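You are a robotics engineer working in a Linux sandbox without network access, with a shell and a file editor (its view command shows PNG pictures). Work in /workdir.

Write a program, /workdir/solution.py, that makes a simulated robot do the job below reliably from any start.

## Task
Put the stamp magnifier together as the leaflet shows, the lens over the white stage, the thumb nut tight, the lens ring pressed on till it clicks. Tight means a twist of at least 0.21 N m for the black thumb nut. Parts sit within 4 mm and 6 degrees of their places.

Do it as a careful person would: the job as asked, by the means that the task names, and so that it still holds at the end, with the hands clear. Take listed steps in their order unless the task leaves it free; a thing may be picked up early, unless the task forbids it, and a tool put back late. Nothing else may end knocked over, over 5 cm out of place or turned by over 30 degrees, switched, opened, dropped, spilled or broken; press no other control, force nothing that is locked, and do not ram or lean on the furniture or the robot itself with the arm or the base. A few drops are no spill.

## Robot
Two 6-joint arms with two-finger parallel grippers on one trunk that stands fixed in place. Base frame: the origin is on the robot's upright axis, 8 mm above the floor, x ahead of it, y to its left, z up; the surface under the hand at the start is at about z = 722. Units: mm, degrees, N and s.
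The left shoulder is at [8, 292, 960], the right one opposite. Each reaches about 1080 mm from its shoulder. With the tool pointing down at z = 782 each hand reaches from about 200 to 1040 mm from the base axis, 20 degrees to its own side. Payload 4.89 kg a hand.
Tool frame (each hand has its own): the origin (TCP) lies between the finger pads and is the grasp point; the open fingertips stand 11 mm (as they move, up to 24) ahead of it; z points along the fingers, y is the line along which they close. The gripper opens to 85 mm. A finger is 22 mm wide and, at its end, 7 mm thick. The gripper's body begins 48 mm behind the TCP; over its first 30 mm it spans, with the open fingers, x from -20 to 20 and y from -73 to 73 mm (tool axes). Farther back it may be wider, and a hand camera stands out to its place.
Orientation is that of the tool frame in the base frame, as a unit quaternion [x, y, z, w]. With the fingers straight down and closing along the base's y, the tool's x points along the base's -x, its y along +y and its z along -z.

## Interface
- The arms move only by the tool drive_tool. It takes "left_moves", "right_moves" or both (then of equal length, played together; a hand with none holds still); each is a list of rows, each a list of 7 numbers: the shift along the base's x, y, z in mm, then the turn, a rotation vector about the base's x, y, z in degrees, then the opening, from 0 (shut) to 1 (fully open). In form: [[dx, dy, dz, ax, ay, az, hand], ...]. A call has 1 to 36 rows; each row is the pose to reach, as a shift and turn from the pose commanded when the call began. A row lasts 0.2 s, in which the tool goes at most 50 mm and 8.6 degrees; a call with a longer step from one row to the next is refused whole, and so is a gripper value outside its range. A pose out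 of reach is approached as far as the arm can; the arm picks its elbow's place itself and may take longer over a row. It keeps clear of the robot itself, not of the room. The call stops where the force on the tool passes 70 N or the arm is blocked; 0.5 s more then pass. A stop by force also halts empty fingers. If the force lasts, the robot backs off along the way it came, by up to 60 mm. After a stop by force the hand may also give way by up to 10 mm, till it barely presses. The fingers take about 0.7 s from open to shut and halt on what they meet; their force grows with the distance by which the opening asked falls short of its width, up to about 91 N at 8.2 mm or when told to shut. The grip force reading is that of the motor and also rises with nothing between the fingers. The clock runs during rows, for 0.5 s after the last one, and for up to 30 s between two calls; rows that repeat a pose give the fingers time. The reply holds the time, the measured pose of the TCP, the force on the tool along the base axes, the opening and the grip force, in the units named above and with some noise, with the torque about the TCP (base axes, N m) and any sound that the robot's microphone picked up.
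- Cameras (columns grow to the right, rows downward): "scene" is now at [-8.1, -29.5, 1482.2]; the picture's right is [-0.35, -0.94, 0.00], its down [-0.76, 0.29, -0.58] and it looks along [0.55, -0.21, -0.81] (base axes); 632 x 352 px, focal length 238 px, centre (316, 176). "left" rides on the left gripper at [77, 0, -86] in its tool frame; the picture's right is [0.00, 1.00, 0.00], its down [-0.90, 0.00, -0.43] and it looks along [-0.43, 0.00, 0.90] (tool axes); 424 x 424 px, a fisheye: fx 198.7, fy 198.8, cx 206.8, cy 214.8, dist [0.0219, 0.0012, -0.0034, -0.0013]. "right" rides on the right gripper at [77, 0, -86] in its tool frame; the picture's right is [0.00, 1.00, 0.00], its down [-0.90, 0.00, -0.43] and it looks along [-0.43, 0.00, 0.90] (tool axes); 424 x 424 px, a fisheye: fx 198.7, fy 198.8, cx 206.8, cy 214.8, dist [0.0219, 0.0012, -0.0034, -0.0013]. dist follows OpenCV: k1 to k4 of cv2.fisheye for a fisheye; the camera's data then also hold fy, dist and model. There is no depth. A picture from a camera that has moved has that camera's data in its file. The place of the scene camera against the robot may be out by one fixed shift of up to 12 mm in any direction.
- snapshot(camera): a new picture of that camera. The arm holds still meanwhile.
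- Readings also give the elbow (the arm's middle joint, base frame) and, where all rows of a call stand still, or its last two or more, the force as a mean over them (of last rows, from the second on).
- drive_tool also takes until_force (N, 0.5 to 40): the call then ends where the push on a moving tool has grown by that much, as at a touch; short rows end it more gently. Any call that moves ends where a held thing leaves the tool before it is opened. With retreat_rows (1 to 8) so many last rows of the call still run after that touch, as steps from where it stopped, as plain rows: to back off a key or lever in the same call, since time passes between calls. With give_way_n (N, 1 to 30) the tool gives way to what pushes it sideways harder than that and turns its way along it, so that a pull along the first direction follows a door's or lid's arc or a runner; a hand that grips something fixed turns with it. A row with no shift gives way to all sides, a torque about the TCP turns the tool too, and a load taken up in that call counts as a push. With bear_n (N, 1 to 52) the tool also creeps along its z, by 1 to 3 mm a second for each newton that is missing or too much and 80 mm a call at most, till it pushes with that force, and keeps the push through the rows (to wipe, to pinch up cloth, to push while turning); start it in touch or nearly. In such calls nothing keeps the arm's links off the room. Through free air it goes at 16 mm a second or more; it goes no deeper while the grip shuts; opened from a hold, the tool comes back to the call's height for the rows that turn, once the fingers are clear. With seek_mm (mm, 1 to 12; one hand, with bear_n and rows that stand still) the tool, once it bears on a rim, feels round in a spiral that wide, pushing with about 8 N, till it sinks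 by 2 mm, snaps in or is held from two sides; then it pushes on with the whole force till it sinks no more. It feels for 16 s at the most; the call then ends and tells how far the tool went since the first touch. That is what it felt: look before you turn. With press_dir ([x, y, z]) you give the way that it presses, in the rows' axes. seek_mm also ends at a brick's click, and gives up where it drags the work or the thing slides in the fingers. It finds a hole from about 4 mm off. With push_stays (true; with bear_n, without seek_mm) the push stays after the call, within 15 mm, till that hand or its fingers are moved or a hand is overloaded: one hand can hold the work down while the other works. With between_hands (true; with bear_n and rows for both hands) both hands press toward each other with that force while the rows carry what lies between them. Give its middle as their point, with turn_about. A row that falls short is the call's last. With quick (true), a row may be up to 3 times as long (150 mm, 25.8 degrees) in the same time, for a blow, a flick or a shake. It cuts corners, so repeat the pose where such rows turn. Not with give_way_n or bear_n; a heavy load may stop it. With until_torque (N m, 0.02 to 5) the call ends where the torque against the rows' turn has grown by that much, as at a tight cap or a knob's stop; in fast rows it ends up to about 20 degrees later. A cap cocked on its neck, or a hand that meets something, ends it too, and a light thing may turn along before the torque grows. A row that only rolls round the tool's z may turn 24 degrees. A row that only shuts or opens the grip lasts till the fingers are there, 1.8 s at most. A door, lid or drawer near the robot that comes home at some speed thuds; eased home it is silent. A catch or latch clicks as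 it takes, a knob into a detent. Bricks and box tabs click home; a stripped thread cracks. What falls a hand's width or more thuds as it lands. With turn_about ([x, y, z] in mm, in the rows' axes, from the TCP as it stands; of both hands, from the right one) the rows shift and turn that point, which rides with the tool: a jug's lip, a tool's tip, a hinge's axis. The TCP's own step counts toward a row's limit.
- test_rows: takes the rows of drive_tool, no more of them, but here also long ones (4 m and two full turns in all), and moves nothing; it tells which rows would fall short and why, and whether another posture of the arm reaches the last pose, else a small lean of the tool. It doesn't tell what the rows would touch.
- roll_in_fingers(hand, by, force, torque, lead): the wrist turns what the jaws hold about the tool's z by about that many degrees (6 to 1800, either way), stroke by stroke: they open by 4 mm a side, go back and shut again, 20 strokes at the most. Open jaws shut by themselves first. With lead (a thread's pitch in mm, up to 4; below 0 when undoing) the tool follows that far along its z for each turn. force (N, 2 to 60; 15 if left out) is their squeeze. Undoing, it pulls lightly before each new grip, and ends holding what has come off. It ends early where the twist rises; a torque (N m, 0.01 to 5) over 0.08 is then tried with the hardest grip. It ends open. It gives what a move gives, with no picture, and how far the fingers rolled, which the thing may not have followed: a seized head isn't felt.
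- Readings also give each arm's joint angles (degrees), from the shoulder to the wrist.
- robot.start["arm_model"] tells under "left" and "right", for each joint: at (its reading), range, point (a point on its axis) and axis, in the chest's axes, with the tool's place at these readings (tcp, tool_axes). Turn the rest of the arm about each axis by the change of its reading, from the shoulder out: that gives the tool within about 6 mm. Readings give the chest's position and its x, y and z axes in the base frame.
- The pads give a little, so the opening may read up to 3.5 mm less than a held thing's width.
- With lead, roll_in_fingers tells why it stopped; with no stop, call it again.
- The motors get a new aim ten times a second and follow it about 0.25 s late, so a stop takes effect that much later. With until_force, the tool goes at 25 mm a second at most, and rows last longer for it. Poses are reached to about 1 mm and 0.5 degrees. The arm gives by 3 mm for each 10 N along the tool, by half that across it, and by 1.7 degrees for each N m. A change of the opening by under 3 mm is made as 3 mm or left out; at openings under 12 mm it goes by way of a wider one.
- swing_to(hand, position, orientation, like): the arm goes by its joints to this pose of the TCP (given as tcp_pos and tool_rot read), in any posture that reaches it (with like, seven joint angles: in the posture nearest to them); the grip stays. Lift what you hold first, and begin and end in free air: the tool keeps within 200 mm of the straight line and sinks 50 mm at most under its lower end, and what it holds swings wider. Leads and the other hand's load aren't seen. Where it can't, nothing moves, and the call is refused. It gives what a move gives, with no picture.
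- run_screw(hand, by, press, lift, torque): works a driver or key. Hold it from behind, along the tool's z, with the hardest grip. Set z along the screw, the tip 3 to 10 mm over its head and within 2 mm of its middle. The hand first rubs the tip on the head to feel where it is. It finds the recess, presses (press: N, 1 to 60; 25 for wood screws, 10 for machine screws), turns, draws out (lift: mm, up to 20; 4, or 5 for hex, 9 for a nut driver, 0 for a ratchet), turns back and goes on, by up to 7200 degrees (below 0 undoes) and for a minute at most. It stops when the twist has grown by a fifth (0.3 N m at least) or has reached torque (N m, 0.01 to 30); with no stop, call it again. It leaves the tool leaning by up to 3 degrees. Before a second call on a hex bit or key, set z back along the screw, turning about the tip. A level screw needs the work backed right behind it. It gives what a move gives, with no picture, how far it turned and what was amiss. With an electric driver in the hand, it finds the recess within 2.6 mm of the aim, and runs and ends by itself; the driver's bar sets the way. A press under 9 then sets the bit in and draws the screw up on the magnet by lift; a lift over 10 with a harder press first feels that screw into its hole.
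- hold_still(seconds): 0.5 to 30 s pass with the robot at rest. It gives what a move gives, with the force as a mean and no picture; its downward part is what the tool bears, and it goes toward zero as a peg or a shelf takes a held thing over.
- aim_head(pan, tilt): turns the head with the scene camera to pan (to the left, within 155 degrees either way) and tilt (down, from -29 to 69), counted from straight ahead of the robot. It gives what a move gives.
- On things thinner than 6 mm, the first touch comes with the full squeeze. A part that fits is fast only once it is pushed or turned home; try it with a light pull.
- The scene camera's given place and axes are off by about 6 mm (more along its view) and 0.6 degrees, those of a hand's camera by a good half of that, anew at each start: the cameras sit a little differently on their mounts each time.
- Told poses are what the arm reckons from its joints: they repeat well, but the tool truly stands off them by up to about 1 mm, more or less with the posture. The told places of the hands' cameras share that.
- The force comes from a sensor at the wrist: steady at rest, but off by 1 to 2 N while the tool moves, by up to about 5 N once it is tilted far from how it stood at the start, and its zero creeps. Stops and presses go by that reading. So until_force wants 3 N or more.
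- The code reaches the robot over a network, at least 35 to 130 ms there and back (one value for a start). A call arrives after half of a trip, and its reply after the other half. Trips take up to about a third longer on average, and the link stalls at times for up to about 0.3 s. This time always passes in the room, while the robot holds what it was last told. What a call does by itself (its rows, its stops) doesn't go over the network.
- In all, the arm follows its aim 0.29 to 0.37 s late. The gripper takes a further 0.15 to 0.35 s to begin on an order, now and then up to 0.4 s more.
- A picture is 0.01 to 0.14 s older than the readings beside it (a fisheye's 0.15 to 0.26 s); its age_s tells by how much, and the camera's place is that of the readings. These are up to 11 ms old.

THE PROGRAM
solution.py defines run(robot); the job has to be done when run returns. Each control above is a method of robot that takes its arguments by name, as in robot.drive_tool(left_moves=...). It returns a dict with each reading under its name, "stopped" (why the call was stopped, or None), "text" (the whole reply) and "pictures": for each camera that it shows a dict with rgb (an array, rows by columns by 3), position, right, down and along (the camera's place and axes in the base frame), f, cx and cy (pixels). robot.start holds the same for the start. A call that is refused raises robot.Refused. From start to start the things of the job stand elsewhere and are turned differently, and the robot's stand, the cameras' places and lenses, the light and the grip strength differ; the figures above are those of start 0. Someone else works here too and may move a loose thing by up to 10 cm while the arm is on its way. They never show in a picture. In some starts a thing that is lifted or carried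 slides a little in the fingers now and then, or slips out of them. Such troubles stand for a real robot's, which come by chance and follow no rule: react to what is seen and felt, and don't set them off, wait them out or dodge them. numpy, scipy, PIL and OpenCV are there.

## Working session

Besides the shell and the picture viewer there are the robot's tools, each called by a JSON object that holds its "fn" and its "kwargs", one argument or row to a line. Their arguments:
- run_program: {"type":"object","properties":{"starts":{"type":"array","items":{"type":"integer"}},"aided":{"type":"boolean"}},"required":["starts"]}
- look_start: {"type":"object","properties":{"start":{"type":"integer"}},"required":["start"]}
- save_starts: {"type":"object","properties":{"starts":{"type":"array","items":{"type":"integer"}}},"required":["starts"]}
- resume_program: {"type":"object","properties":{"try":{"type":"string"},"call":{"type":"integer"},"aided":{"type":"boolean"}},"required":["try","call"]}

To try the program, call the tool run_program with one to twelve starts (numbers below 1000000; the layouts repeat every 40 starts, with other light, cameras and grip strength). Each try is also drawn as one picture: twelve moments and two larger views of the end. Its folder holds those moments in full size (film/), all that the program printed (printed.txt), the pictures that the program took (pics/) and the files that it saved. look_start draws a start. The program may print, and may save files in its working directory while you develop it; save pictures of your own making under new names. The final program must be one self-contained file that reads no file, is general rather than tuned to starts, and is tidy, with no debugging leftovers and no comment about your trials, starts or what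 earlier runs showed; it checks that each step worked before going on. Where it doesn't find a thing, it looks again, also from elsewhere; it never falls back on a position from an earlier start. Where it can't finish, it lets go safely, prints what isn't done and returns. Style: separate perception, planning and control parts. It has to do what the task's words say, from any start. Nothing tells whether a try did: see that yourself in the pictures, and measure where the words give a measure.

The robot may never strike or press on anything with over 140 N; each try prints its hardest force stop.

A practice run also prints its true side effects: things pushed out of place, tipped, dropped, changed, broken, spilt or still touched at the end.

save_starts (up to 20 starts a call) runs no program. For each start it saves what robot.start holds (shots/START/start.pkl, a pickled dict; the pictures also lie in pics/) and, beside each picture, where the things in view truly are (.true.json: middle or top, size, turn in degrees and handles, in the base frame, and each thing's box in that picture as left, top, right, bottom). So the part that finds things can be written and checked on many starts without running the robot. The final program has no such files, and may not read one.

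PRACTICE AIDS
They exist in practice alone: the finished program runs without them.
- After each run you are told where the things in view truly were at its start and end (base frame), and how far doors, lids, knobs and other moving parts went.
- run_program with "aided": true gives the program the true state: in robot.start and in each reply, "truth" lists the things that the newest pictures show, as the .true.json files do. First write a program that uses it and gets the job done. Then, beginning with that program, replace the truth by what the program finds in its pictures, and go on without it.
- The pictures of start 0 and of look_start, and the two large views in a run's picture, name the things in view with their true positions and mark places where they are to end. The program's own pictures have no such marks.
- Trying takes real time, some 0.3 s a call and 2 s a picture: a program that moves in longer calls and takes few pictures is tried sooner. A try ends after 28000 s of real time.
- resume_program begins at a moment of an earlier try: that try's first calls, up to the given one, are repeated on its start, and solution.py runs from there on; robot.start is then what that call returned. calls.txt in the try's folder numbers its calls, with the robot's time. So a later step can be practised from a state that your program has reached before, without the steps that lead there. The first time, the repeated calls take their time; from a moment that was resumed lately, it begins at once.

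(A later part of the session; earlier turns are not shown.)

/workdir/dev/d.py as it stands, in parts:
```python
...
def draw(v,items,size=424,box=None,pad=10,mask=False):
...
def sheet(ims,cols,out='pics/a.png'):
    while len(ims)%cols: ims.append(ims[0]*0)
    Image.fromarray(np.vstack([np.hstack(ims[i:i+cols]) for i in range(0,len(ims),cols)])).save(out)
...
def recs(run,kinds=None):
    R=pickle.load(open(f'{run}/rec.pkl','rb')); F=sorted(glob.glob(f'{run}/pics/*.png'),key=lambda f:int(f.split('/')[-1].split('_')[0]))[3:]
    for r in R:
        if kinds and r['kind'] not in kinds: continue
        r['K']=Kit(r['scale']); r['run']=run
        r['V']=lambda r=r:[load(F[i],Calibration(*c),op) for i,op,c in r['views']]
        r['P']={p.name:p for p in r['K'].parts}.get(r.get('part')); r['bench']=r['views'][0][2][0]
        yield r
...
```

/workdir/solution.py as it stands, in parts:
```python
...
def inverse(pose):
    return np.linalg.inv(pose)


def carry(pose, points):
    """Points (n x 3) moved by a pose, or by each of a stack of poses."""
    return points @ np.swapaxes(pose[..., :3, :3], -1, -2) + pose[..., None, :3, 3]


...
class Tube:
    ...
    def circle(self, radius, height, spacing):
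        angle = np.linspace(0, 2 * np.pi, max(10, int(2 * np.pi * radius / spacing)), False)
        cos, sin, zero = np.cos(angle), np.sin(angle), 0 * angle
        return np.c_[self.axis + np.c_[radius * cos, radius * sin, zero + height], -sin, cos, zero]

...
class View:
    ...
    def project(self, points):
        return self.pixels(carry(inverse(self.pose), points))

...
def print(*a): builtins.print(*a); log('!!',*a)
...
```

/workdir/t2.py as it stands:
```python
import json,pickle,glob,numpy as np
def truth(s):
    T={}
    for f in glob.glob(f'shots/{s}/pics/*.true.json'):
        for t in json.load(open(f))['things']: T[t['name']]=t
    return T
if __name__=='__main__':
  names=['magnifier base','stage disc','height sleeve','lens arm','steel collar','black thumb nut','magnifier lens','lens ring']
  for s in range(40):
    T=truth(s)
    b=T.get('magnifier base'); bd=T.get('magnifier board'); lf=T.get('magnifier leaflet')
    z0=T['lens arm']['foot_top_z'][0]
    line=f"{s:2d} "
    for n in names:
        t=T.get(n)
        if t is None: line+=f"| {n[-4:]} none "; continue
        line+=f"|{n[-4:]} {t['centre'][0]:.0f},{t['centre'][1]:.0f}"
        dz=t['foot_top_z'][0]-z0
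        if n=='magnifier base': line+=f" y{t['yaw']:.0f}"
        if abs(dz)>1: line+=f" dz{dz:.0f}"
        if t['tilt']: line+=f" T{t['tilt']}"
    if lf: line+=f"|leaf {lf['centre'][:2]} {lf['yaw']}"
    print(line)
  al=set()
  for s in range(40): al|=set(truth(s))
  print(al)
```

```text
truly, at the end (base frame, mm): stage disc middle [554.0, 151.0, 762.0], turned 38.0 degrees; height sleeve middle [558.0, 79.0, 784.0], turned -132.0 degrees; lens arm middle [556.0, 122.0, 823.0], turned -87.0 degrees; steel collar middle [558.0, 80.0, 830.0], turned 90.0 degrees; magnifier lens middle [554.0, 151.0, 834.0], turned 149.0 degrees; black thumb nut middle [558.0, 80.0, 842.0], turned -139.0 degrees; lens ring middle [554.0, 151.0, 834.0], turned -143.0 degrees; library seal press lever middle [528.0, 694.0, 860.0], turned to -0.0 degrees (shut 0.0, open 26.0); numbering press knob middle [622.0, -453.0, 802.0], turned to -0.0 degrees (shut 0.0, open 18.0); library seal press seal die middle [555.0, 696.0, 786.0], slid to -0.0 (shut 0.0, open 16.0); library seal press middle [555.0, 696.0, 777.0], turned -86.0 degrees; numbering press middle [626.0, -452.0, 770.0], turned -86.0 degrees; postage printer print key middle [874.0, -226.0, 857.0], slid to -0.0 (shut 0.0, open 3.0); sleeve heat sealer bar middle [853.0, 484.0, 823.0], turned to -0.0 degrees (shut 0.0, open 24.0); postage printer middle [887.0, -225.0, 789.0], turned -86.0 degrees; sleeve heat sealer middle [842.0, 483.0, 765.0], turned -86.0 degrees
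truly, parts that move: library seal press lever turns from 0 (shut) to 26 (open) degrees: -0 at the start, -0 to -0 on the way, -0 at the end; postage printer print key slides from 0 (shut) to 3 (open) mm: -0 at the start, -0 to -0 on the way, -0 at the end; library seal press seal die slides from 0 (shut) to 16 (open) mm: -0 at the start, -0 to -0 on the way, -0 at the end; numbering press knob turns from 0 (shut) to 18 (open) degrees: -0 at the start, -0 to -0 on the way, -0 at the end; sleeve heat sealer bar turns from 0 (shut) to 24 (open) degrees: -0 at the start, -0 to -0 on the way, -0 at the end; coin counting bank zero key slides from 0 (shut) to 3 (open) mm: -0 at the start, -0 to -0 on the way, -0 at the end; desk right top drawer slides from 0 (shut) to 360 (open) mm: 69.5 at the start, 69.5 to 69.5 on the way, 69.5 at the end; hole punch lever turns from 0 (shut) to 20 (open) degrees: -0 at the start, -0 to -0 on the way, -0 at the end
The magnifier is assembled: the nut is tight and the ring has clicked.

start 12: the program ran to its end; ended at 638 s after 245 calls; force stops 0; side effects: none; picture: runs/020_start12/film.png
truly, at the start (base frame, mm): stage disc middle [766.0, 208.0, 756.0], turned -43.0 degrees; height sleeve middle [684.0, 203.0, 764.0], turned -116.0 degrees; lens arm middle [838.0, 70.0, 758.0], turned -39.0 degrees; steel collar middle [701.0, -394.0, 740.0], turned 105.0 degrees; magnifier lens middle [849.0, -213.0, 755.0], turned -60.0 degrees; black thumb nut middle [656.0, -323.0, 756.0], turned 17.0 degrees; lens ring middle [868.0, -79.0, 757.0], turned -112.0 degrees; magnifier base middle [732.0, -81.0, 802.0], turned -101.0 degrees; magnifier board middle [774.0, -89.0, 749.0], turned -101.0 degrees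; postage printer print key middle [953.0, -495.0, 866.0], slid to -0.0 (shut 0.0, open 3.0); numbering press knob middle [652.0, -651.0, 810.0], turned to -0.0 degrees (shut 0.0, open 18.0)
truly, at the end (base frame, mm): stage disc middle [737.0, -51.0, 769.0], turned -89.0 degrees; height sleeve middle [725.0, -119.0, 791.0], turned -161.0 degrees; lens arm middle [732.0, -79.0, 828.0], turned -100.0 degrees; steel collar middle [724.0, -119.0, 835.0], turned -30.0 degrees; magnifier lens middle [738.0, -51.0, 838.0], turned -105.0 degrees; black thumb nut middle [725.0, -119.0, 846.0], turned -21.0 degrees; lens ring middle [737.0, -51.0, 839.0], turned -171.0 degrees; library seal press lever middle [846.0, 482.0, 868.0], turned to -0.0 degrees (shut 0.0, open 26.0); numbering press knob middle [652.0, -651.0, 810.0], turned to -0.0 degrees (shut 0.0, open 18.0); library seal press seal die middle [873.0, 477.0, 794.0], slid to -0.0 (shut 0.0, open 16.0); library seal press middle [873.0, 477.0, 785.0], turned -101.0 degrees; numbering press middle [656.0, -652.0, 778.0], turned -101.0 degrees; postage printer print key middle [953.0, -495.0, 866.0], slid to -0.0 (shut 0.0, open 3.0); sleeve heat sealer bar middle [1108.0, 199.0, 832.0], turned to -0.0 degrees (shut 0.0, open 24.0); postage printer middle [965.0, -497.0, 798.0], turned -101.0 degrees; sleeve heat sealer middle [1098.0, 201.0, 773.0], turned -101.0 degrees
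truly, parts that move: postage printer print key slides from 0 (shut) to 3 (open) mm: -0 at the start, -0 to -0 on the way, -0 at the end; numbering press knob turns from 0 (shut) to 18 (open) degrees: -0 at the start, -0 to -0 on the way, -0 at the end; desk right top drawer slides from 0 (shut) to 360 (open) mm: 0 at the start, 0 to 0 on the way, 0 at the end; library seal press lever turns from 0 (shut) to 26 (open) degrees: -0 at the start, -0 to -0 on the way, -0 at the end; sleeve heat sealer bar turns from 0 (shut) to 24 (open) degrees: -0 at the start, -0 to -0 on the way, -0 at the end; library seal press seal die slides from 0 (shut) to 16 (open) mm: -0 at the start, -0 to -0 on the way, -0 at the end; coin counting bank zero key slides from 0 (shut) to 3 (open) mm: -0 at the start, -0 to -0 on the way, -0 at the end; hole punch lever turns from 0 (shut) to 20 (open) degrees: -0 at the start, -0 to -0 on the way, -0 at the end
The magnifier is assembled: the nut is tight and the ring has clicked.

start 13: the program ran to its end; ended at 695 s after 251 calls; force stops 0; side effects: none; picture: runs/020_start13/film.png
truly, at the start (base frame, mm): stage disc middle [726.0, 227.0, 755.0], turned -137.0 degrees; height sleeve middle [710.0, 143.0, 782.0], turned 0.0 degrees; lens arm middle [806.0, -36.0, 763.0], turned 86.0 degrees; steel collar middle [622.0, 40.0, 758.0], turned 108.0 degrees; magnifier lens middle [672.0, -216.0, 760.0], turned -123.0 degrees; black thumb nut middle [581.0, -371.0, 761.0], turned 135.0 degrees; lens ring middle [707.0, -337.0, 762.0], turned -44.0 degrees; library seal press lever middle [751.0, 484.0, 872.0], turned to -0.0 degrees (shut 0.0, open 26.0); magnifier base middle [661.0, -84.0, 807.0],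 turned -98.0 degrees; numbering press knob middle [607.0, -657.0, 815.0], turned to -0.0 degrees (shut 0.0, open 18.0); library seal press seal die middle [778.0, 480.0, 798.0], slid to -0.0 (shut 0.0, open 16.0); magnifier board middle [704.0, -90.0, 753.0], turned -98.0 degrees; library seal press middle [778.0, 480.0, 790.0], turned -98.0 degrees; numbering press middle [611.0, -658.0, 783.0], turned -98.0 degrees; postage printer print key middle [901.0, -488.0, 870.0], slid to -0.0 (shut 0.0, open 3.0)
truly, at the end (base frame, mm): stage disc middle [666.0, -53.0, 774.0], turned 150.0 degrees; height sleeve middle [655.0, -123.0, 796.0], turned -45.0 degrees; lens arm middle [662.0, -82.0, 834.0], turned -99.0 degrees; steel collar middle [654.0, -123.0, 841.0], turned 62.0 degrees; magnifier lens middle [665.0, -53.0, 845.0], turned -168.0 degrees; black thumb nut middle [655.0, -123.0, 853.0], turned -139.0 degrees; lens ring middle [666.0, -54.0, 845.0], turned -88.0 degrees; library seal press lever middle [751.0, 484.0, 872.0], turned to -0.0 degrees (shut 0.0, open 26.0); numbering press knob middle [607.0, -657.0, 815.0], turned to -0.0 degrees (shut 0.0, open 18.0); library seal press seal die middle [778.0, 480.0, 798.0], slid to -0.0 (shut 0.0, open 16.0); library seal press middle [778.0, 480.0, 790.0], turned -98.0 degrees; numbering press middle [611.0, -658.0, 783.0], turned -98.0 degrees; postage printer print key middle [901.0, -488.0, 870.0], slid to -0.0 (shut 0.0, open 3.0); sleeve heat sealer bar middle [1025.0, 212.0, 836.0], turned to -0.0 degrees (shut 0.0, open 24.0); postage printer middle [913.0, -489.0, 802.0], turned -98.0 degrees; sleeve heat sealer middle [1015.0, 213.0, 778.0], turned -98.0 degrees
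truly, parts that move: library seal press lever turns from 0 (shut) to 26 (open) degrees: -0 at the start, -0 to -0 on the way, -0 at the end; numbering press knob turns from 0 (shut) to 18 (open) degrees: -0 at the start, -0 to -0 on the way, -0 at the end; library seal press seal die slides from 0 (shut) to 16 (open) mm: -0 at the start, -0 to -0 on the way, -0 at the end; postage printer print key slides from 0 (shut) to 3 (open) mm: -0 at the start, -0 to -0 on the way, -0 at the end; desk right top drawer slides from 0 (shut) to 360 (open) mm: 61.2 at the start, 61.2 to 61.2 on the way, 61.2 at the end; sleeve heat sealer bar turns from 0 (shut) to 24 (open) degrees: -0 at the start, -0 to -0 on the way, -0 at the end; coin counting bank zero key slides from 0 (shut) to 3 (open) mm: -0 at the start, -0 to -0 on the way, -0 at the end; hole punch lever turns from 0 (shut) to 20 (open) degrees: -0 at the start, -0 to -0 on the way, -0 at the end
The magnifier is assembled: the nut is tight and the ring has clicked.

start 14: the program ran to its end; ended at 685 s after 253 calls; force stops 0; side effects: none; picture: runs/020_start14/film.png
truly, at the start (base frame, mm): stage disc middle [575.0, 445.0, 756.0], turned -120.0 degrees; height sleeve middle [409.0, 502.0, 746.0], turned -177.0 degrees; lens arm middle [650.0, 371.0, 758.0], turned -166.0 degrees; steel collar middle [737.0, -112.0, 753.0], turned -149.0 degrees; magnifier lens middle [714.0, 77.0, 756.0], turned -128.0 degrees; black thumb nut middle [551.0, -88.0, 756.0], turned 130.0 degrees; lens ring middle [669.0, -36.0, 757.0], turned -110.0 degrees; sleeve heat sealer bar middle [859.0, 547.0, 831.0], turned to -0.0 degrees (shut 0.0, open 24.0); library seal press lever middle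 [523.0, 738.0, 868.0], turned to -0.0 degrees (shut 0.0, open 26.0); sleeve heat sealer middle [848.0, 546.0, 773.0], turned -83.0 degrees; library seal press seal die middle [549.0, 741.0, 794.0], slid to -0.0 (shut 0.0, open 16.0); magnifier base middle [584.0, 166.0, 803.0], turned -83.0 degrees; library seal press middle [549.0, 741.0, 785.0], turned -83.0 degrees; picture postcard middle [984.0, 643.0, 1044.0], turned -83.0 degrees; magnifier board middle [628.0, 172.0, 749.0], turned -83.0 degrees; sleeve heat sealer plug middle [1014.0, 466.0, 865.0], turned -83.0 degrees
truly, at the end (base frame, mm): stage disc middle [581.0, 197.0, 770.0], turned -164.0 degrees; height sleeve middle [590.0, 127.0, 792.0], turned -21.0 degrees; lens arm middle [585.0, 169.0, 830.0], turned -83.0 degrees; steel collar middle [589.0, 127.0, 837.0], turned 134.0 degrees; magnifier lens middle [581.0, 197.0, 840.0], turned -168.0 degrees; black thumb nut middle [589.0, 127.0, 849.0], turned 12.0 degrees; lens ring middle [581.0, 197.0, 841.0], turned -156.0 degrees; library seal press lever middle [523.0, 738.0, 868.0], turned to -0.0 degrees (shut 0.0, open 26.0); numbering press knob middle [683.0, -401.0, 810.0], turned to -0.0 degrees (shut 0.0, open 18.0); library seal press seal die middle [549.0, 741.0, 794.0], slid to -0.0 (shut 0.0, open 16.0); library seal press middle [549.0, 741.0, 785.0], turned -83.0 degrees; numbering press middle [686.0, -400.0, 778.0], turned -83.0 degrees; postage printer print key middle [922.0, -160.0, 865.0], slid to -0.0 (shut 0.0, open 3.0); sleeve heat sealer bar middle [859.0, 547.0, 831.0], turned to -0.0 degrees (shut 0.0, open 24.0); coin counting bank zero key middle [752.0, 822.0, 815.0], slid to -0.0 (shut 0.0, open 3.0); postage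 printer middle [934.0, -159.0, 797.0], turned -83.0 degrees
truly, parts that move: sleeve heat sealer bar turns from 0 (shut) to 24 (open) degrees: -0 at the start, -0 to -0 on the way, -0 at the end; library seal press lever turns from 0 (shut) to 26 (open) degrees: -0 at the start, -0 to -0 on the way, -0 at the end; library seal press seal die slides from 0 (shut) to 16 (open) mm: -0 at the start, -0 to -0 on the way, -0 at the end; numbering press knob turns from 0 (shut) to 18 (open) degrees: -0 at the start, -0 to -0 on the way, -0 at the end; postage printer print key slides from 0 (shut) to 3 (open) mm: -0 at the start, -0 to -0 on the way, -0 at the end; desk right top drawer slides from 0 (shut) to 360 (open) mm: 0 at the start, 0 to 0 on the way, 0 at the end; coin counting bank zero key slides from 0 (shut) to 3 (open) mm: -0 at the start, -0 to -0 on the way, -0 at the end
The magnifier is assembled: the nut is tight and the ring has clicked.

start 16: the program ran to its end; ended at 566 s after 221 calls; force stops 0; side effects: none; picture: runs/020_start16/film.png
truly, at the start (base frame, mm): stage disc middle [763.0, 243.0, 753.0], turned -106.0 degrees; height sleeve middle [654.0, 195.0, 775.0], turned 1.0 degrees; lens arm middle [834.0, 90.0, 756.0], turned 83.0 degrees; steel collar middle [652.0, 148.0, 750.0], turned -171.0 degrees; magnifier lens middle [799.0, -55.0, 753.0], turned 2.0 degrees; black thumb nut middle [553.0, -298.0, 753.0], turned 152.0 degrees; lens ring middle [690.0, -261.0, 754.0], turned 158.0 degrees; library seal press lever middle [795.0, 534.0, 865.0], turned to -0.0 degrees (shut 0.0, open 26.0); magnifier base middle [661.0, -25.0, 801.0], turned -103.0 degrees; magnifier board middle [704.0,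 -35.0, 746.0], turned -103.0 degrees; postage printer print key middle [869.0, -446.0, 862.0], slid to -0.0 (shut 0.0, open 3.0); library seal press seal die middle [821.0, 528.0, 791.0], slid to -0.0 (shut 0.0, open 16.0); magnifier leaflet middle [954.0, -134.0, 865.0], turned -105.0 degrees; postage printer middle [882.0, -449.0, 795.0], turned -103.0 degrees; library seal press middle [821.0, 528.0, 782.0], turned -103.0 degrees; numbering press knob middle [564.0, -593.0, 807.0], turned to -0.0 degrees (shut 0.0, open 18.0)
truly, at the end (base frame, mm): stage disc middle [668.0, 5.0, 767.0], turned -151.0 degrees; height sleeve middle [652.0, -64.0, 789.0], turned -43.0 degrees; lens arm middle [662.0, -23.0, 828.0], turned -103.0 degrees; steel collar middle [652.0, -64.0, 835.0], turned 112.0 degrees; magnifier lens middle [668.0, 5.0, 839.0], turned -44.0 degrees; black thumb nut middle [652.0, -64.0, 847.0], turned -40.0 degrees; lens ring middle [668.0, 6.0, 839.0], turned 114.0 degrees; library seal press lever middle [795.0, 534.0, 865.0], turned to -0.0 degrees (shut 0.0, open 26.0); numbering press knob middle [564.0, -593.0, 807.0], turned to -0.0 degrees (shut 0.0, open 18.0); library seal press seal die middle [821.0, 528.0, 791.0], slid to -0.0 (shut 0.0, open 16.0); library seal press middle [821.0, 528.0, 782.0], turned -103.0 degrees; numbering press middle [567.0, -594.0, 775.0], turned -103.0 degrees; postage printer print key middle [869.0, -446.0, 862.0], slid to -0.0 (shut 0.0, open 3.0); sleeve heat sealer bar middle [1048.0, 242.0, 828.0], turned to -0.0 degrees (shut 0.0, open 24.0); coin counting bank zero key middle [1039.0, 536.0, 812.0], slid to -0.0 (shut 0.0, open 3.0); postage printer middle [882.0, -449.0, 795.0], turned -103.0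 degrees
truly, parts that move: library seal press lever turns from 0 (shut) to 26 (open) degrees: -0 at the start, -0 to -0 on the way, -0 at the end; postage printer print key slides from 0 (shut) to 3 (open) mm: -0 at the start, -0 to -0 on the way, -0 at the end; library seal press seal die slides from 0 (shut) to 16 (open) mm: -0 at the start, -0 to -0 on the way, -0 at the end; numbering press knob turns from 0 (shut) to 18 (open) degrees: -0 at the start, -0 to -0 on the way, -0 at the end; desk right top drawer slides from 0 (shut) to 360 (open) mm: 50.1 at the start, 50.1 to 50.1 on the way, 50.1 at the end; sleeve heat sealer bar turns from 0 (shut) to 24 (open) degrees: -0 at the start, -0 to -0 on the way, -0 at the end; coin counting bank zero key slides from 0 (shut) to 3 (open) mm: -0 at the start, -0 to -0 on the way, -0 at the end; hole punch lever turns from 0 (shut) to 20 (open) degrees: -0 at the start, -0 to -0 on the way, -0 at the end
Setback: the left hand didn't get where it should: the arm fell short
The magnifier is assembled: the nut is tight and the ring has clicked.

start 17: the program ran to its end; ended at 612 s after 212 calls; force stops 0; side effects: none; picture: runs/020_start17/film.png
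truly, at the start (base frame, mm): stage disc middle [693.0, 289.0, 752.0], turned -162.0 degrees; height sleeve middle [598.0, 273.0, 773.0], turned 171.0 degrees; lens arm middle [737.0, 161.0, 754.0], turned 113.0 degrees; steel collar middle [542.0, -69.0, 736.0], turned -78.0 degrees; magnifier lens middle [759.0, -229.0, 751.0], turned -176.0 degrees; black thumb nut middle [559.0, -205.0, 752.0], turned -150.0 degrees; lens ring middle [745.0, -154.0, 753.0], turned -165.0 degrees; library seal press lever middle [672.0, 584.0, 864.0], turned to -0.0 degrees (shut 0.0, open 26.0); library seal press seal die middle [699.0, 583.0, 790.0], slid to -0.0 (shut 0.0, open 16.0); library seal press middle [699.0, 583.0, 781.0], turned -93.0 degrees; magnifier base middle [637.0, 10.0, 798.0], turned -93.0 degrees; magnifier board middle [681.0, 8.0, 745.0], turned -93.0 degrees; sleeve heat sealer bar middle [971.0, 340.0, 828.0], turned to -0.0 degrees (shut 0.0, open 24.0); numbering press knob middle [638.0, -565.0, 806.0], turned to -0.0 degrees (shut 0.0, open 18.0); sleeve heat sealer middle [960.0, 340.0, 769.0], turned -93.0 degrees
truly, at the end (base frame, mm): stage disc middle [638.0, 41.0, 765.0], turned 153.0 degrees; height sleeve middle [635.0, -29.0, 787.0], turned 125.0 degrees; lens arm middle [637.0, 12.0, 825.0], turned -93.0 degrees; steel collar middle [634.0, -29.0, 832.0], turned -122.0 degrees; magnifier lens middle [639.0, 40.0, 835.0], turned 139.0 degrees; black thumb nut middle [635.0, -29.0, 843.0], turned 142.0 degrees; lens ring middle [639.0, 41.0, 836.0], turned 151.0 degrees; library seal press lever middle [672.0, 584.0, 864.0], turned to -0.0 degrees (shut 0.0, open 26.0); numbering press knob middle [638.0, -565.0, 806.0], turned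 to -0.0 degrees (shut 0.0, open 18.0); library seal press seal die middle [699.0, 583.0, 790.0], slid to -0.0 (shut 0.0, open 16.0); library seal press middle [699.0, 583.0, 781.0], turned -93.0 degrees; numbering press middle [642.0, -566.0, 774.0], turned -93.0 degrees; postage printer print key middle [914.0, -368.0, 861.0], slid to -0.0 (shut 0.0, open 3.0); sleeve heat sealer bar middle [971.0, 340.0, 828.0], turned to -0.0 degrees (shut 0.0, open 24.0); postage printer middle [926.0, -369.0, 794.0], turned -93.0 degrees; sleeve heat sealer middle [960.0, 340.0, 769.0], turned -93.0 degrees
truly, parts that move: library seal press lever turns from 0 (shut) to 26 (open) degrees: -0 at the start, -0 to -0 on the way, -0 at the end; library seal press seal die slides from 0 (shut) to 16 (open) mm: -0 at the start, -0 to -0 on the way, -0 at the end; sleeve heat sealer bar turns from 0 (shut) to 24 (open) degrees: -0 at the start, -0 to -0 on the way, -0 at the end; numbering press knob turns from 0 (shut) to 18 (open) degrees: -0 at the start, -0 to -0 on the way, -0 at the end; postage printer print key slides from 0 (shut) to 3 (open) mm: -0 at the start, -0 to -0 on the way, -0 at the end; desk right top drawer slides from 0 (shut) to 360 (open) mm: 0 at the start, 0 to 0 on the way, 0 at the end; coin counting bank zero key slides from 0 (shut) to 3 (open) mm: -0 at the start, -0 to -0 on the way, -0 at the end; hole punch lever turns from 0 (shut) to 20 (open) degrees: -0 at the start, -0 to -0 on the way, -0 at the end
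The magnifier is assembled: the nut is tight and the ring has clicked.

start 18: the program ran to its end; ended at 745 s after 271 calls; force stops 0; side effects: none; picture: runs/020_start18/film.png
truly, at the start (base frame, mm): stage disc middle [572.0, 156.0, 743.0], turned -23.0 degrees; height sleeve middle [487.0, 317.0, 750.0], turned -92.0 degrees; lens arm middle [652.0, 125.0, 745.0], turned -89.0 degrees; steel collar middle [492.0, 137.0, 740.0], turned 38.0 degrees; magnifier lens middle [683.0, -80.0, 742.0], turned -139.0 degrees; black thumb nut middle [450.0, -274.0, 730.0], turned -23.0 degrees; lens ring middle [698.0, -189.0, 743.0], turned 81.0 degrees; postage printer print key middle [865.0, -341.0, 853.0], slid to -0.0 (shut 0.0, open 3.0); magnifier base middle [564.0, 17.0, 787.0], turned -89.0 degrees; magnifier leaflet middle [849.0, 1.0, 855.0], turned -89.0 degrees; library seal press lever middle [557.0, 592.0, 855.0], turned to -0.0 degrees (shut 0.0, open 26.0); magnifier board middle [606.0, 18.0, 736.0], turned -89.0 degrees; picture postcard middle [1021.0, -207.0, 1031.0], turned -89.0 degrees; sleeve heat sealer bar middle [872.0, 369.0, 819.0], turned to -0.0 degrees (shut 0.0, open 24.0); postage printer middle [877.0, -341.0, 785.0], turned -89.0 degrees; library seal press seal die middle [584.0, 593.0, 781.0], slid to -0.0 (shut 0.0, open 16.0)
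truly, at the end (base frame, mm): stage disc middle [570.0, 47.0, 756.0], turned -76.0 degrees; height sleeve middle [563.0, -19.0, 776.0], turned -144.0 degrees; lens arm middle [567.0, 20.0, 813.0], turned -96.0 degrees; steel collar middle [562.0, -19.0, 819.0], turned -15.0 degrees; magnifier lens middle [570.0, 48.0, 823.0], turned -138.0 degrees; black thumb nut middle [563.0, -19.0, 831.0], turned -106.0 degrees; lens ring middle [570.0, 48.0, 823.0], turned 36.0 degrees; library seal press lever middle [557.0, 592.0, 855.0], turned to -0.0 degrees (shut 0.0, open 26.0); library seal press seal die middle [584.0, 593.0, 781.0], slid to -0.0 (shut 0.0, open 16.0); numbering press knob middle [604.0, -557.0, 798.0], turned to -0.0 degrees (shut 0.0, open 18.0); library seal press middle [584.0, 593.0, 773.0], turned -89.0 degrees; numbering press middle [607.0, -557.0, 766.0], turned -89.0 degrees; sleeve heat sealer bar middle [872.0, 369.0, 819.0], turned to -0.0 degrees (shut 0.0, open 24.0); sleeve heat sealer middle [861.0, 369.0, 761.0], turned -89.0 degrees; desk right top drawer middle [405.0, -395.0, 569.0], slid to 0.0 (shut 0.0, open 360.0); postage printer print key middle [865.0, -341.0, 853.0], slid to -0.0 (shut 0.0, open 3.0)
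truly, parts that move: postage printer print key slides from 0 (shut) to 3 (open) mm: -0 at the start, -0 to -0 on the way, -0 at the end; library seal press lever turns from 0 (shut) to 26 (open) degrees: -0 at the start, -0 to -0 on the way, -0 at the end; sleeve heat sealer bar turns from 0 (shut) to 24 (open) degrees: -0 at the start, -0 to -0 on the way, -0 at the end; library seal press seal die slides from 0 (shut) to 16 (open) mm: -0 at the start, -0 to -0 on the way, -0 at the end; numbering press knob turns from 0 (shut) to 18 (open) degrees: -0 at the start, -0 to -0 on the way, -0 at the end; desk right top drawer slides from 0 (shut) to 360 (open) mm: 0 at the start, 0 to 0 on the way, 0 at the end; coin counting bank zero key slides from 0 (shut) to 3 (open) mm: -0 at the start, -0 to -0 on the way, -0 at the end; hole punch lever turns from 0 (shut) to 20 (open) degrees: -0 at the start, -0 to -0 on the way, -0 at the end
Setback: the thumb nut doesn't come tight on the collar
The magnifier is assembled: the nut is tight and the ring has clicked.

start 19: the program ran to its end; ended at 578 s after 215 calls; force stops 0; side effects: none; picture: runs/020_start19/film.png
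truly, at the start (base frame, mm): stage disc middle [454.0, -257.0, 734.0], turned 65.0 degrees; height sleeve middle [558.0, 82.0, 769.0], turned -136.0 degrees; lens arm middle [670.0, 86.0, 750.0], turned -75.0 degrees; steel collar middle [681.0, -398.0, 745.0], turned 176.0 degrees; magnifier lens middle [685.0, -147.0, 747.0], turned 40.0 degrees; black thumb nut middle [545.0, -415.0, 734.0], turned -176.0 degrees; lens ring middle [668.0, -276.0, 749.0], turned 177.0 degrees; magnifier base middle [560.0, -104.0, 794.0], turned -91.0 degrees; magnifier board middle [603.0, -105.0, 741.0], turned -91.0 degrees; sleeve heat sealer bar middle [886.0, 233.0, 824.0], turned to -0.0 degrees (shut 0.0, open 24.0); magnifier leaflet middle [863.0, -150.0, 860.0], turned -92.0 degrees; picture postcard middle [1016.0, -21.0, 1036.0], turned -91.0 degrees; sleeve heat sealer middle [875.0, 233.0, 765.0], turned -91.0 degrees; picture postcard middle [1018.0, 69.0, 1171.0], turned -91.0 degrees; postage printer print key middle [844.0, -476.0, 857.0], slid to -0.0 (shut 0.0, open 3.0); picture postcard middle [1011.0, -180.0, 1036.0], turned -91.0 degrees
truly, at the end (base frame, mm): stage disc middle [559.0, -73.0, 761.0], turned 20.0 degrees; height sleeve middle [557.0, -142.0, 783.0], turned 179.0 degrees; lens arm middle [559.0, -101.0, 820.0], turned -92.0 degrees; steel collar middle [557.0, -142.0, 827.0], turned 99.0 degrees; magnifier lens middle [560.0, -73.0, 831.0], turned -36.0 degrees; black thumb nut middle [558.0, -142.0, 839.0], turned 64.0 degrees; lens ring middle [560.0, -73.0, 831.0], turned 132.0 degrees; library seal press lever middle [582.0, 471.0, 860.0], turned to -0.0 degrees (shut 0.0, open 26.0); numbering press knob middle [573.0,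 -679.0, 802.0], turned to -0.0 degrees (shut 0.0, open 18.0); library seal press seal die middle [609.0, 470.0, 786.0], slid to -0.0 (shut 0.0, open 16.0); library seal press middle [609.0, 470.0, 777.0], turned -91.0 degrees; numbering press middle [576.0, -679.0, 770.0], turned -91.0 degrees; postage printer print key middle [844.0, -476.0, 857.0], slid to -0.0 (shut 0.0, open 3.0); sleeve heat sealer bar middle [886.0, 233.0, 824.0], turned to -0.0 degrees (shut 0.0, open 24.0); coin counting bank zero key middle [821.0, 520.0, 807.0], slid to -0.0 (shut 0.0, open 3.0); postage printer middle [857.0, -477.0, 790.0], turned -91.0 degrees
truly, parts that move: sleeve heat sealer bar turns from 0 (shut) to 24 (open) degrees: -0 at the start, -0 to -0 on the way, -0 at the end; postage printer print key slides from 0 (shut) to 3 (open) mm: -0 at the start, -0 to -0 on the way, -0 at the end; numbering press knob turns from 0 (shut) to 18 (open) degrees: -0 at the start, -0 to -0 on the way, -0 at the end; library seal press lever turns from 0 (shut) to 26 (open) degrees: -0 at the start, -0 to -0 on the way, -0 at the end; library seal press seal die slides from 0 (shut) to 16 (open) mm: -0 at the start, -0 to -0 on the way, -0 at the end; coin counting bank zero key slides from 0 (shut) to 3 (open) mm: -0 at the start, -0 to -0 on the way, -0 at the end; desk right top drawer slides from 0 (shut) to 360 (open) mm: 25.5 at the start, 25.5 to 25.5 on the way, 25.5 at the end
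The magnifier is assembled: the nut is tight and the ring has clicked.

start 20: the program ran to its end; ended at 695 s after 258 calls; force stops 0; side effects: none; picture: runs/020_start20/film.png
truly, at the start (base frame, mm): stage disc middle [564.0, 300.0, 760.0], turned -80.0 degrees; height sleeve middle [617.0, 132.0, 782.0], turned 127.0 degrees; lens arm middle [724.0, 205.0, 762.0], turned -171.0 degrees; steel collar middle [526.0, -168.0, 743.0], turned 128.0 degrees; magnifier lens middle [661.0, -149.0, 759.0], turned -97.0 degrees; black thumb nut middle [510.0, -259.0, 746.0], turned -28.0 degrees; lens ring middle [737.0, 34.0, 761.0], turned 34.0 degrees; library seal press lever middle [594.0, 575.0, 871.0], turned to -0.0 degrees (shut 0.0, open 26.0); library seal press seal die middle [621.0, 576.0, 797.0], slid to -0.0 (shut 0.0, open 16.0); magnifier base middle [617.0, 0.0, 807.0], turned -87.0 degrees; magnifier board middle [661.0, 2.0, 752.0], turned -87.0 degrees; library seal press middle [621.0, 576.0, 788.0], turned -87.0 degrees; postage printer print key middle [932.0, -348.0, 868.0], slid to -0.0 (shut 0.0, open 3.0); numbering press knob middle [678.0, -573.0, 813.0], turned to -0.0 degrees (shut 0.0, open 18.0); sleeve heat sealer bar middle [917.0, 362.0, 835.0], turned to -0.0 degrees (shut 0.0, open 24.0); magnifier leaflet middle [935.0, -37.0, 871.0], turned -89.0 degrees
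truly, at the end (base frame, mm): stage disc middle [615.0, 32.0, 773.0], turned -124.0 degrees; height sleeve middle [619.0, -40.0, 796.0], turned 83.0 degrees; lens arm middle [617.0, 2.0, 835.0], turned -87.0 degrees; steel collar middle [618.0, -40.0, 842.0], turned 83.0 degrees; magnifier lens middle [615.0, 31.0, 845.0], turned -142.0 degrees; black thumb nut middle [619.0, -40.0, 854.0], turned 75.0 degrees; lens ring middle [615.0, 32.0, 846.0], turned -10.0 degrees; library seal press lever middle [594.0, 575.0, 871.0], turned to -0.0 degrees (shut 0.0, open 26.0); numbering press knob middle [678.0, -573.0, 813.0], turned to -0.0 degrees (shut 0.0, open 18.0); library seal press seal die middle [621.0, 576.0, 797.0], slid to -0.0 (shut 0.0, open 16.0); library seal press middle [621.0, 576.0, 788.0], turned -87.0 degrees; numbering press middle [681.0, -572.0, 781.0], turned -87.0 degrees; postage printer print key middle [932.0, -348.0, 868.0], slid to -0.0 (shut 0.0, open 3.0); sleeve heat sealer bar middle [917.0, 362.0, 835.0], turned to -0.0 degrees (shut 0.0, open 24.0); coin counting bank zero key middle [829.0, 643.0, 818.0], slid to -0.0 (shut 0.0, open 3.0); postage printer middle [944.0, -348.0, 801.0], turned -87.0 degrees
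truly, parts that move: library seal press lever turns from 0 (shut) to 26 (open) degrees: -0 at the start, -0 to -0 on the way, -0 at the end; library seal press seal die slides from 0 (shut) to 16 (open) mm: -0 at the start, -0 to -0 on the way, -0 at the end; postage printer print key slides from 0 (shut) to 3 (open) mm: -0 at the start, -0 to -0 on the way, -0 at the end; numbering press knob turns from 0 (shut) to 18 (open) degrees: -0 at the start, -0 to -0 on the way, -0 at the end; sleeve heat sealer bar turns from 0 (shut) to 24 (open) degrees: -0 at the start, -0 to -0 on the way, -0 at the end; desk right top drawer slides from 0 (shut) to 360 (open) mm: 0 at the start, 0 to 0 on the way, 0 at the end; coin counting bank zero key slides from 0 (shut) to 3 (open) mm: -0 at the start, -0 to -0 on the way, -0 at the end; hole punch lever turns from 0 (shut) to 20 (open) degrees: -0 at the start, -0 to -0 on the way, -0 at the end
The magnifier is assembled: the nut is tight and the ring has clicked.
```

```bash
cd /workdir; ./L 020_start7 | cut -c1-190 | grep -n "nut\|SLID\|>>\|closed" | sed -n 1,26p; echo; for s in 6 18; do ./L 020_start$s | grep "roll_in\|screw\|nut" | cut -c1-170; done; grep -B3 -A2 "fell short" runs/020_start16/log.txt | cut -c1-200; awk '{if ($10*$10+$11*$11+$12*$12>16) print}' runs/020_start16/err.txt
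```

```text
6:#49 closed 44.4 43.7 44.9 [-0.1 -0.1 0.2] 0.0
7:#51 >> drive_tool left stopped in row 5 (left hand): the held thing left the tool; the commanded pose is now the measured one [] [-0.1, 0.6, 0.4] 36.5
11:#69 closed 44.4 43.7 45.6 [0.2 -0. -0.5] 0.0
16:#92 closed 20.0 19.8 46.0 [-0.5 0.6 -1.1] 0.0
21:#114 closed 19.8 20.5 70.8 [-0. 0.1 -0.8] 0.4
22:#116 SLID ns arm [-1.8 -0.8 1. ] 2 20.5
24:#119 SLID ns arm [0.2 -0.4 1.9] 6 20.5
29:#136 closed 20.4 19.8 45.2 [-0. -0.1 0.3] 0.0
35:#154 inspect right mb nut [-19.9 -231.7 6.9] t0 sc 0.69 err [0.4 1. -0.2] T0
36:#159 closed 25.9 25.5 45.4 [-0. -0.2 0.1] 0.0
37:#161 >> drive_tool right stopped in row 9 (right hand): the held thing left the tool; the commanded pose is now the measured one ['heard: thud'] [0.0, -
38:#162 !! Setback: the black thumb nut slipped out of the fingers
39:#166 home mb nut [0.4 0.8 6.4] t0 sc 0.09 err [324.5 110.9 102.1] T158 True drift [0.1 -0.1] -0.1 0.72
40:#175 inspect left NONE at mb nut [8.8 63.6 25.4] t90 sc 0.26 err [347.5 207.6 25.6] T158
41:#180 inspect right NONE at mb nut [28.9 -32.7 19.5] t0 sc 0.25 err [353.2 109.9 20.3] T158
42:#210 inspect right NONE at mb nut [211.5 -116.5 1.6] t129 sc 0.15 err [520.6 -1.2 2.5] T158
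43:#214 inspect right NONE at mb nut [205.1 -197.7 -1. ] t56 sc 0.15 err [501.7 -80.4 -0.1] T158
44:#218 inspect right NONE at mb nut [181.6 -251.1 -1. ] t57 sc 0.14 err [470.2 -129.5 -0.2] T158
45:#218 !! Setback: the black thumb nut is nowhere to be seen
46:#222 home mb nut [-0.3 -0.2 3.1] t0 sc 0.07 err [323.4 110.2 98.8] T158 True drift [-0.3 0.2] 0.0 0.71
47:#252 inspect right NONE at mb nut [182.1 -251.7 -1.1] t57 sc 0.15 err [470.5 -129.9 -0.2] T158
48:#257 inspect left NONE at mb nut [-3.3 -26.7 24.4] t57 sc 0.13 err [321. 120.6 24.6] T158
49:#257 !! Setback: the black thumb nut is nowhere to be seen
50:#261 home mb nut [-0.5 -0.4 0.4] t0 sc 0.09 err [322.3 109.1 95.4] T158 True drift [0.3 -0.5] 0.0 0.59
51:#290 inspect right NONE at mb nut [206.2 -196.5 1.7] t137 sc 0.16 err [503.2 -79.6 2.5] T158
52:#294 inspect right NONE at mb nut [212.4 -115.7 1.7] t131 sc 0.13 err [521.7 -0.6 2.5] T158

#160 inspect right mb nut [-107.1 -211.5 -6.4] t0 sc 0.59 err [-0.8 0.6 -1.4] T0
#168 hold mb nut t0 sc 0.44 err [0.5 0.2 -1.5] T0 seen [-0.1 0.1 0.3] -0.8
#176 home mb nut [0.3 0.2 8.1] t1 sc 0.64 err [-0.3 -0.2 -0.6] T0 True drift [-0.1 -0.2] 0.0 0.69
#179 >> roll_in_fingers right None ['fingers rolled: 1020.0', 'strokes: 7'] [-0.3, 0.5, 0.4] 41.2
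#180 >> roll_in_fingers right None ['fingers rolled: 900.0', 'strokes: 6'] [0.3, 0.1, 0.5] 41.2
#181 >> roll_in_fingers right the twist at the wrist rose to the torque asked for ['fingers rolled: 278.0', 'strokes: 4'] [-0.7, 0.1, 0.6] 41.2
#181 screw True [-2.2 -39.3 120.8] [-0.7 0.1 0.6] [-1. -10. -2.] 41.2
#182 >> roll_in_fingers right the twist at the wrist rose to the torque asked for ['fingers rolled: 0.0', 'strokes: 2'] [-0.4, 0.5, -0.3] 41.2
#182 screw True [-2.3 -39.9 120.9] [-0.4 0.5 -0.3] [-4. -5. -1.] 41.2
#187 home mb nut [-0.9 0.5 -1.6] t1 sc 0.21 err [2.1 0. -2.4] T0 True drift [0.7 -0.2] -0.2 0.49
#187 !! Setback: the thumb nut doesn't come tight on the collar
#191 >> roll_in_fingers right the twist at the wrist rose to the torque asked for ['fingers rolled: 0.0', 'strokes: 2'] [-0.2, -0.8, 0.1] 40.8
#191 screw True [0.4 -39.7 126.9] [-0.2 -0.8 0.1] [13. -2. -1.] 40.8
#192 >> roll_in_fingers right the twist at the wrist rose to the torque asked for ['fingers rolled: 0.0', 'strokes: 2'] [-0.4, -0.1, -0.3] 40.8
#192 screw True [0.9 -40. 126.8] [-0.4 -0.1 -0.3] [3. -5. -3.] 40.8
#197 home mb nut [-2.6 -0.3 0.5] t1 sc 0.51 err [-1. 0.3 -0.2] T0 True drift [-0.2 -0.5] 0.1 0.51
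#252 !! The magnifier is assembled: the nut is tight and the ring has clicked.
#141 inspect right mb nut [-120. -288.4 -5.7] t180 sc 0.57 err [0.6 0.1 -0.4] T180
#156 inspect right mb nut [-16.3 -240.3 13.1] t90 sc 0.46 err [0.2 0.6 -0.5] T90
#170 inspect right mb nut [-19.8 -240.7 7. ] t0 sc 0.66 err [0.6 0.1 -0.7] T0
#180 hold mb nut t0 sc 0.44 err [0.5 0.2 0.2] T0 seen [-0.1 0.1 -0.4] 2.8
#188 home mb nut [0.3 0.3 10.3] t0 sc 0.58 err [0.3 0.4 1.7] T0 True drift [0.2 -0. ] -0.1 0.66
#191 >> roll_in_fingers right None ['fingers rolled: 1030.0', 'strokes: 7'] [0.4, 0.0, 0.6] 38.5
#192 >> roll_in_fingers right None ['fingers rolled: 900.0', 'strokes: 6'] [0.4, -0.7, 0.6] 38.5
#193 >> roll_in_fingers right the twist at the wrist rose to the torque asked for ['fingers rolled: 663.0', 'strokes: 6'] [0.4, -0.8, 0.3] 38.5
#193 screw True [-0.7 -37. 118. ] [0.4 -0.8 0.3] [14. 5. 1.] 38.5
#194 >> roll_in_fingers right the twist at the wrist rose to the torque asked for ['fingers rolled: 0.0', 'strokes: 2'] [0.1, -0.5, 0.5] 38.8
#194 screw True [-0.6 -36.9 118.1] [0.1 -0.5 0.5] [10. 1. 0.] 38.8
#199 home mb nut [-2.1 0.5 -1.2] t1 sc 0.27 err [2. -0. -1.9] T0 True drift [4.8 0.3] -2.7 0.41
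#199 !! Setback: the thumb nut doesn't come tight on the collar
#202 >> roll_in_fingers right the twist at the wrist rose to the torque asked for ['fingers rolled: 0.0', 'strokes: 2'] [0.3, -0.6, 0.0] 38.5
#202 screw True [0.3 -37.1 122.9] [0.3 -0.6 0. ] [10. 6. -1.] 38.5
#203 >> roll_in_fingers right the twist at the wrist rose to the torque asked for ['fingers rolled: 0.0', 'strokes: 2'] [-0.3, -0.8, 0.9] 38.5
#203 screw True [0.5 -37. 123. ] [-0.3 -0.8 0.9] [17. -3. 0.] 38.5
#208 home mb nut [0.1 0.1 0.7] t1 sc 0.49 err [0.3 0.1 0.1] T0 True drift [-1.8 0.3] -4.8 0.47
#270 !! The magnifier is assembled: the nut is tight and the ring has clicked.
#121 226s feel True [0.1 0.3 6.7] [-0.3  0.1 -1.3]
#122 228s bear None [0.6 0.2 3.9] [-1.3  1.2  5.1]
#123 230s bear None [ 0.7  0.3 -0.7] [-4.4  2.9 16.9]
#126 236s !! Setback: the left hand didn't get where it should: the arm fell short
#130 243s home collar [ 0.5 -0.5 -0.4] t4 sc 0.41 err [-0.7 -0.7 -0. ] T2 True drift [0.2 0.1] -0.1 0.49
#135 255s inspect right mb nut [ -44.5 -290.4    7.4] t0 sc 0.62 err [-0.4 -0.1 -0.3] T0
125 1 5 0.0 0.0 35.0 0.0 0.0 -0.0 -0.9 0.2 -8.5
126 1 10 -0.9 0.2 -8.7 -0.0 -0.0 0.0 0.0 -0.1 -8.8
127 1 11 0.24 -0.33 11.18 0.12 0.03 -60.02 -0.54 0.03 -8.08
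129 1 15 0.54 -0.13 -0.72 -0.22 0.12 90.14 -0.38 -0.54 -8.07
131 1 13 66.99 436.06 65.02 -0.09 0.25 44.99 -0.17 0.29 -8.39
158 -1 5 0.0 0.0 40.0 -0.0 -0.0 0.0 -0.39 0.69 -4.99
159 -1 14 -0.28 -0.51 -9.07 -0.27 -0.06 -80.5 -0.51 0.81 -5.52
161 -1 15 0.12 -0.11 0.53 -0.15 -0.24 90.15 -0.43 1.12 -5.95
163 -1 12 -108.69 -345.08 54.1 -0.2 0.25 0.07 -0.74 0.91 -5.35
164 1 17 69.9 -420.14 -134.16 2.03 -13.28 -89.56 -0.57 -0.17 -8.43
166 1 18 11.25 -7.59 -18.54 -1.9 13.03 89.66 -0.53 -0.18 -7.9
168 1 3 -1.06 0.27 2.97 -0.32 0.27 -0.05 -0.57 0.15 -8.67
170 1 2 0.04 -0.33 0.77 0.2 -0.25 -0.05 -0.62 0.07 -8.24
171 1 7 0.04 0.07 -25.43 0.2 -0.25 -0.05 -0.76 0.3 -8.52
172 1 2 0.0 0.0 0.0 0.0 0.0 0.0 -0.76 0.2 -8.32
173 1 4 0.0 -0.0 15.0 -0.0 0.0 0.0 -0.66 0.3 -7.92
174 1 13 -131.78 60.46 86.96 -0.2 0.38 -45.05 -0.28 0.14 -7.88
176 1 3 -0.38 0.16 -4.97 0.15 -0.21 -0.08 -0.2 -0.22 -8.31
177 1 2 -0.08 0.36 0.43 0.17 0.3 0.43 -0.72 0.51 -7.74
186 -1 18 147.31 147.82 -152.07 0.06 -0.28 -89.99 -0.75 0.89 -5.18
188 -1 15 0.01 0.02 -0.17 0.01 0.13 89.86 -0.67 0.96 -5.91
190 -1 3 0.04 0.06 -4.15 0.11 -0.01 -0.68 -0.61 0.71 -5.85
192 -1 2 -0.06 0.26 -0.05 0.11 -0.01 0.24 -0.55 0.45 -5.8
193 -1 7 -0.06 0.26 -25.05 0.11 -0.01 0.24 -0.99 0.59 -5.15
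194 -1 2 0.44 -0.14 -0.65 -0.34 0.04 -0.34 -1.13 0.63 -5.59
195 -1 2 0.0 0.0 0.0 0.0 0.0 0.0 -1.13 0.63 -5.39
196 -1 4 0.0 0.0 15.0 -0.0 -0.0 -0.0 -1.13 0.63 -5.29
197 -1 17 -22.78 267.11 101.6 0.1 -0.06 -44.18 -0.55 0.62 -5.79
199 -1 3 -0.58 0.01 -11.35 -0.06 -0.1 -0.35 -1.17 0.62 -5.63
200 -1 2 0.62 0.01 -0.15 0.07 0.36 0.17 -0.89 0.61 -5.58
212 -1 4 0.0 0.0 -6.0 0.0 0.0 0.0 0.7 0.4 5.8
213 -1 4 0.0 0.0 -6.0 0.0 0.0 0.0 0.5 0.2 10.6
```

```bash
cd /workdir; export OMP_NUM_THREADS=1 OPENBLAS_NUM_THREADS=1; cat > dev/t5.py <<'E'
from d import *
np.set_printoptions(precision=1)
last=None; ims=[]
for r in recs('runs/020_start7'):
    t=r['truth']['black thumb nut']; c=carry(inverse(r['bench']),np.array([t['centre']]))[0]
    if t!=last: print(r['n'],r['kind'],t,c)
    last=t
    if r['kind']=='detect' and 180<r['n']<215:
        for v in r['V']():
            im=draw(v,[],380); p=v.project(c[None])[0]*380/424; cv2.circle(im,(int(p[0]),int(p[1])),12,(255,0,255),1); ims.append(im)
sheet(ims,4)
E
python dev/t5.py; grep -E "^16[0-2] " runs/020_start7/err.txt; for r in 014_start34 015_start1; do grep -n "hand.screw\|NUT_TORQUE" runs/$r/solution.py; ./L $r | grep "roll_in\|twist" | head -8 | cut -c1-200; done
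```

```text
39 detect {'name': 'black thumb nut', 'centre': [618.0, -194.0, 750.0], 'size': [26.0, 26.0, 14.0], 'yaw': -43.0, 'tilt': 0, 'foot_top_z': [743.0, 757.0]} [ -18.2 -232.1    7.8]
166 home {'name': 'black thumb nut', 'centre': [344.0, -114.0, 742.0], 'size': [26.0, 26.0, 14.0], 'yaw': -156.0, 'tilt': 158, 'foot_top_z': [729.0, 754.0]} [-303.  -196.2   -0.8]
160 -1 4 0.0 -0.0 15.0 -0.0 0.0 -0.0 0.4 0.45 -7.96
1293:NUT_TORQUE, NUT_LEAD = 0.32, 1.25
1527:            held = held + 1 if hand.screw(60 if held else 1800, NUT_TORQUE, NUT_LEAD) else 0
#218 >> roll_in_fingers right None ['fingers rolled: 1020.0', 'strokes: 7'] [-0.1, 0.2, 0.2] 38.7
#219 >> roll_in_fingers right None ['fingers rolled: 900.0', 'strokes: 6'] [-0.2, -0.1, 0.2] 38.7
#220 >> roll_in_fingers right the twist at the wrist rose to the torque asked for ['fingers rolled: 103.0', 'strokes: 3'] [-0.2, -0.1, -0.3] 38.7
#221 >> roll_in_fingers right the twist at the wrist rose to the torque asked for ['fingers rolled: 0.0', 'strokes: 2'] [-0.6, -0.1, 0.3] 38.7
1397:NUT_TORQUE, NUT_LEAD = 0.32, 1.25
1692:            stood = stood + 1 if hand.screw(60 if stood else 1800, NUT_TORQUE, NUT_LEAD) else 0
#193 >> roll_in_fingers right None ['fingers rolled: 1030.0', 'strokes: 7'] [-0.3, -0.7, 0.0] 39.1
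#194 >> roll_in_fingers right None ['fingers rolled: 900.0', 'strokes: 6'] [-0.5, -0.4, 0.6] 39.1
#195 >> roll_in_fingers right the twist at the wrist rose to the torque asked for ['fingers rolled: 562.0', 'strokes: 6'] [-0.7, 0.2, -0.1] 39.7
#196 >> roll_in_fingers right None ['fingers rolled: 60.0', 'strokes: 1'] [-0.1, 0.5, 0.2] 38.8
#197 >> roll_in_fingers right the twist at the wrist rose to the torque asked for ['fingers rolled: 0.0', 'strokes: 2'] [-0.7, -0.1, 0.4] 38.8
#198 >> roll_in_fingers right None ['fingers rolled: 60.0', 'strokes: 1'] [-0.4, -0.6, 0.8] 38.8
#199 >> roll_in_fingers right the twist at the wrist rose to the torque asked for ['fingers rolled: 237.0', 'strokes: 4'] [-0.8, 0.2, 0.4] 38.8
#200 >> roll_in_fingers right None ['fingers rolled: 60.0', 'strokes: 1'] [-0.5, 0.0, 0.3] 38.8
```

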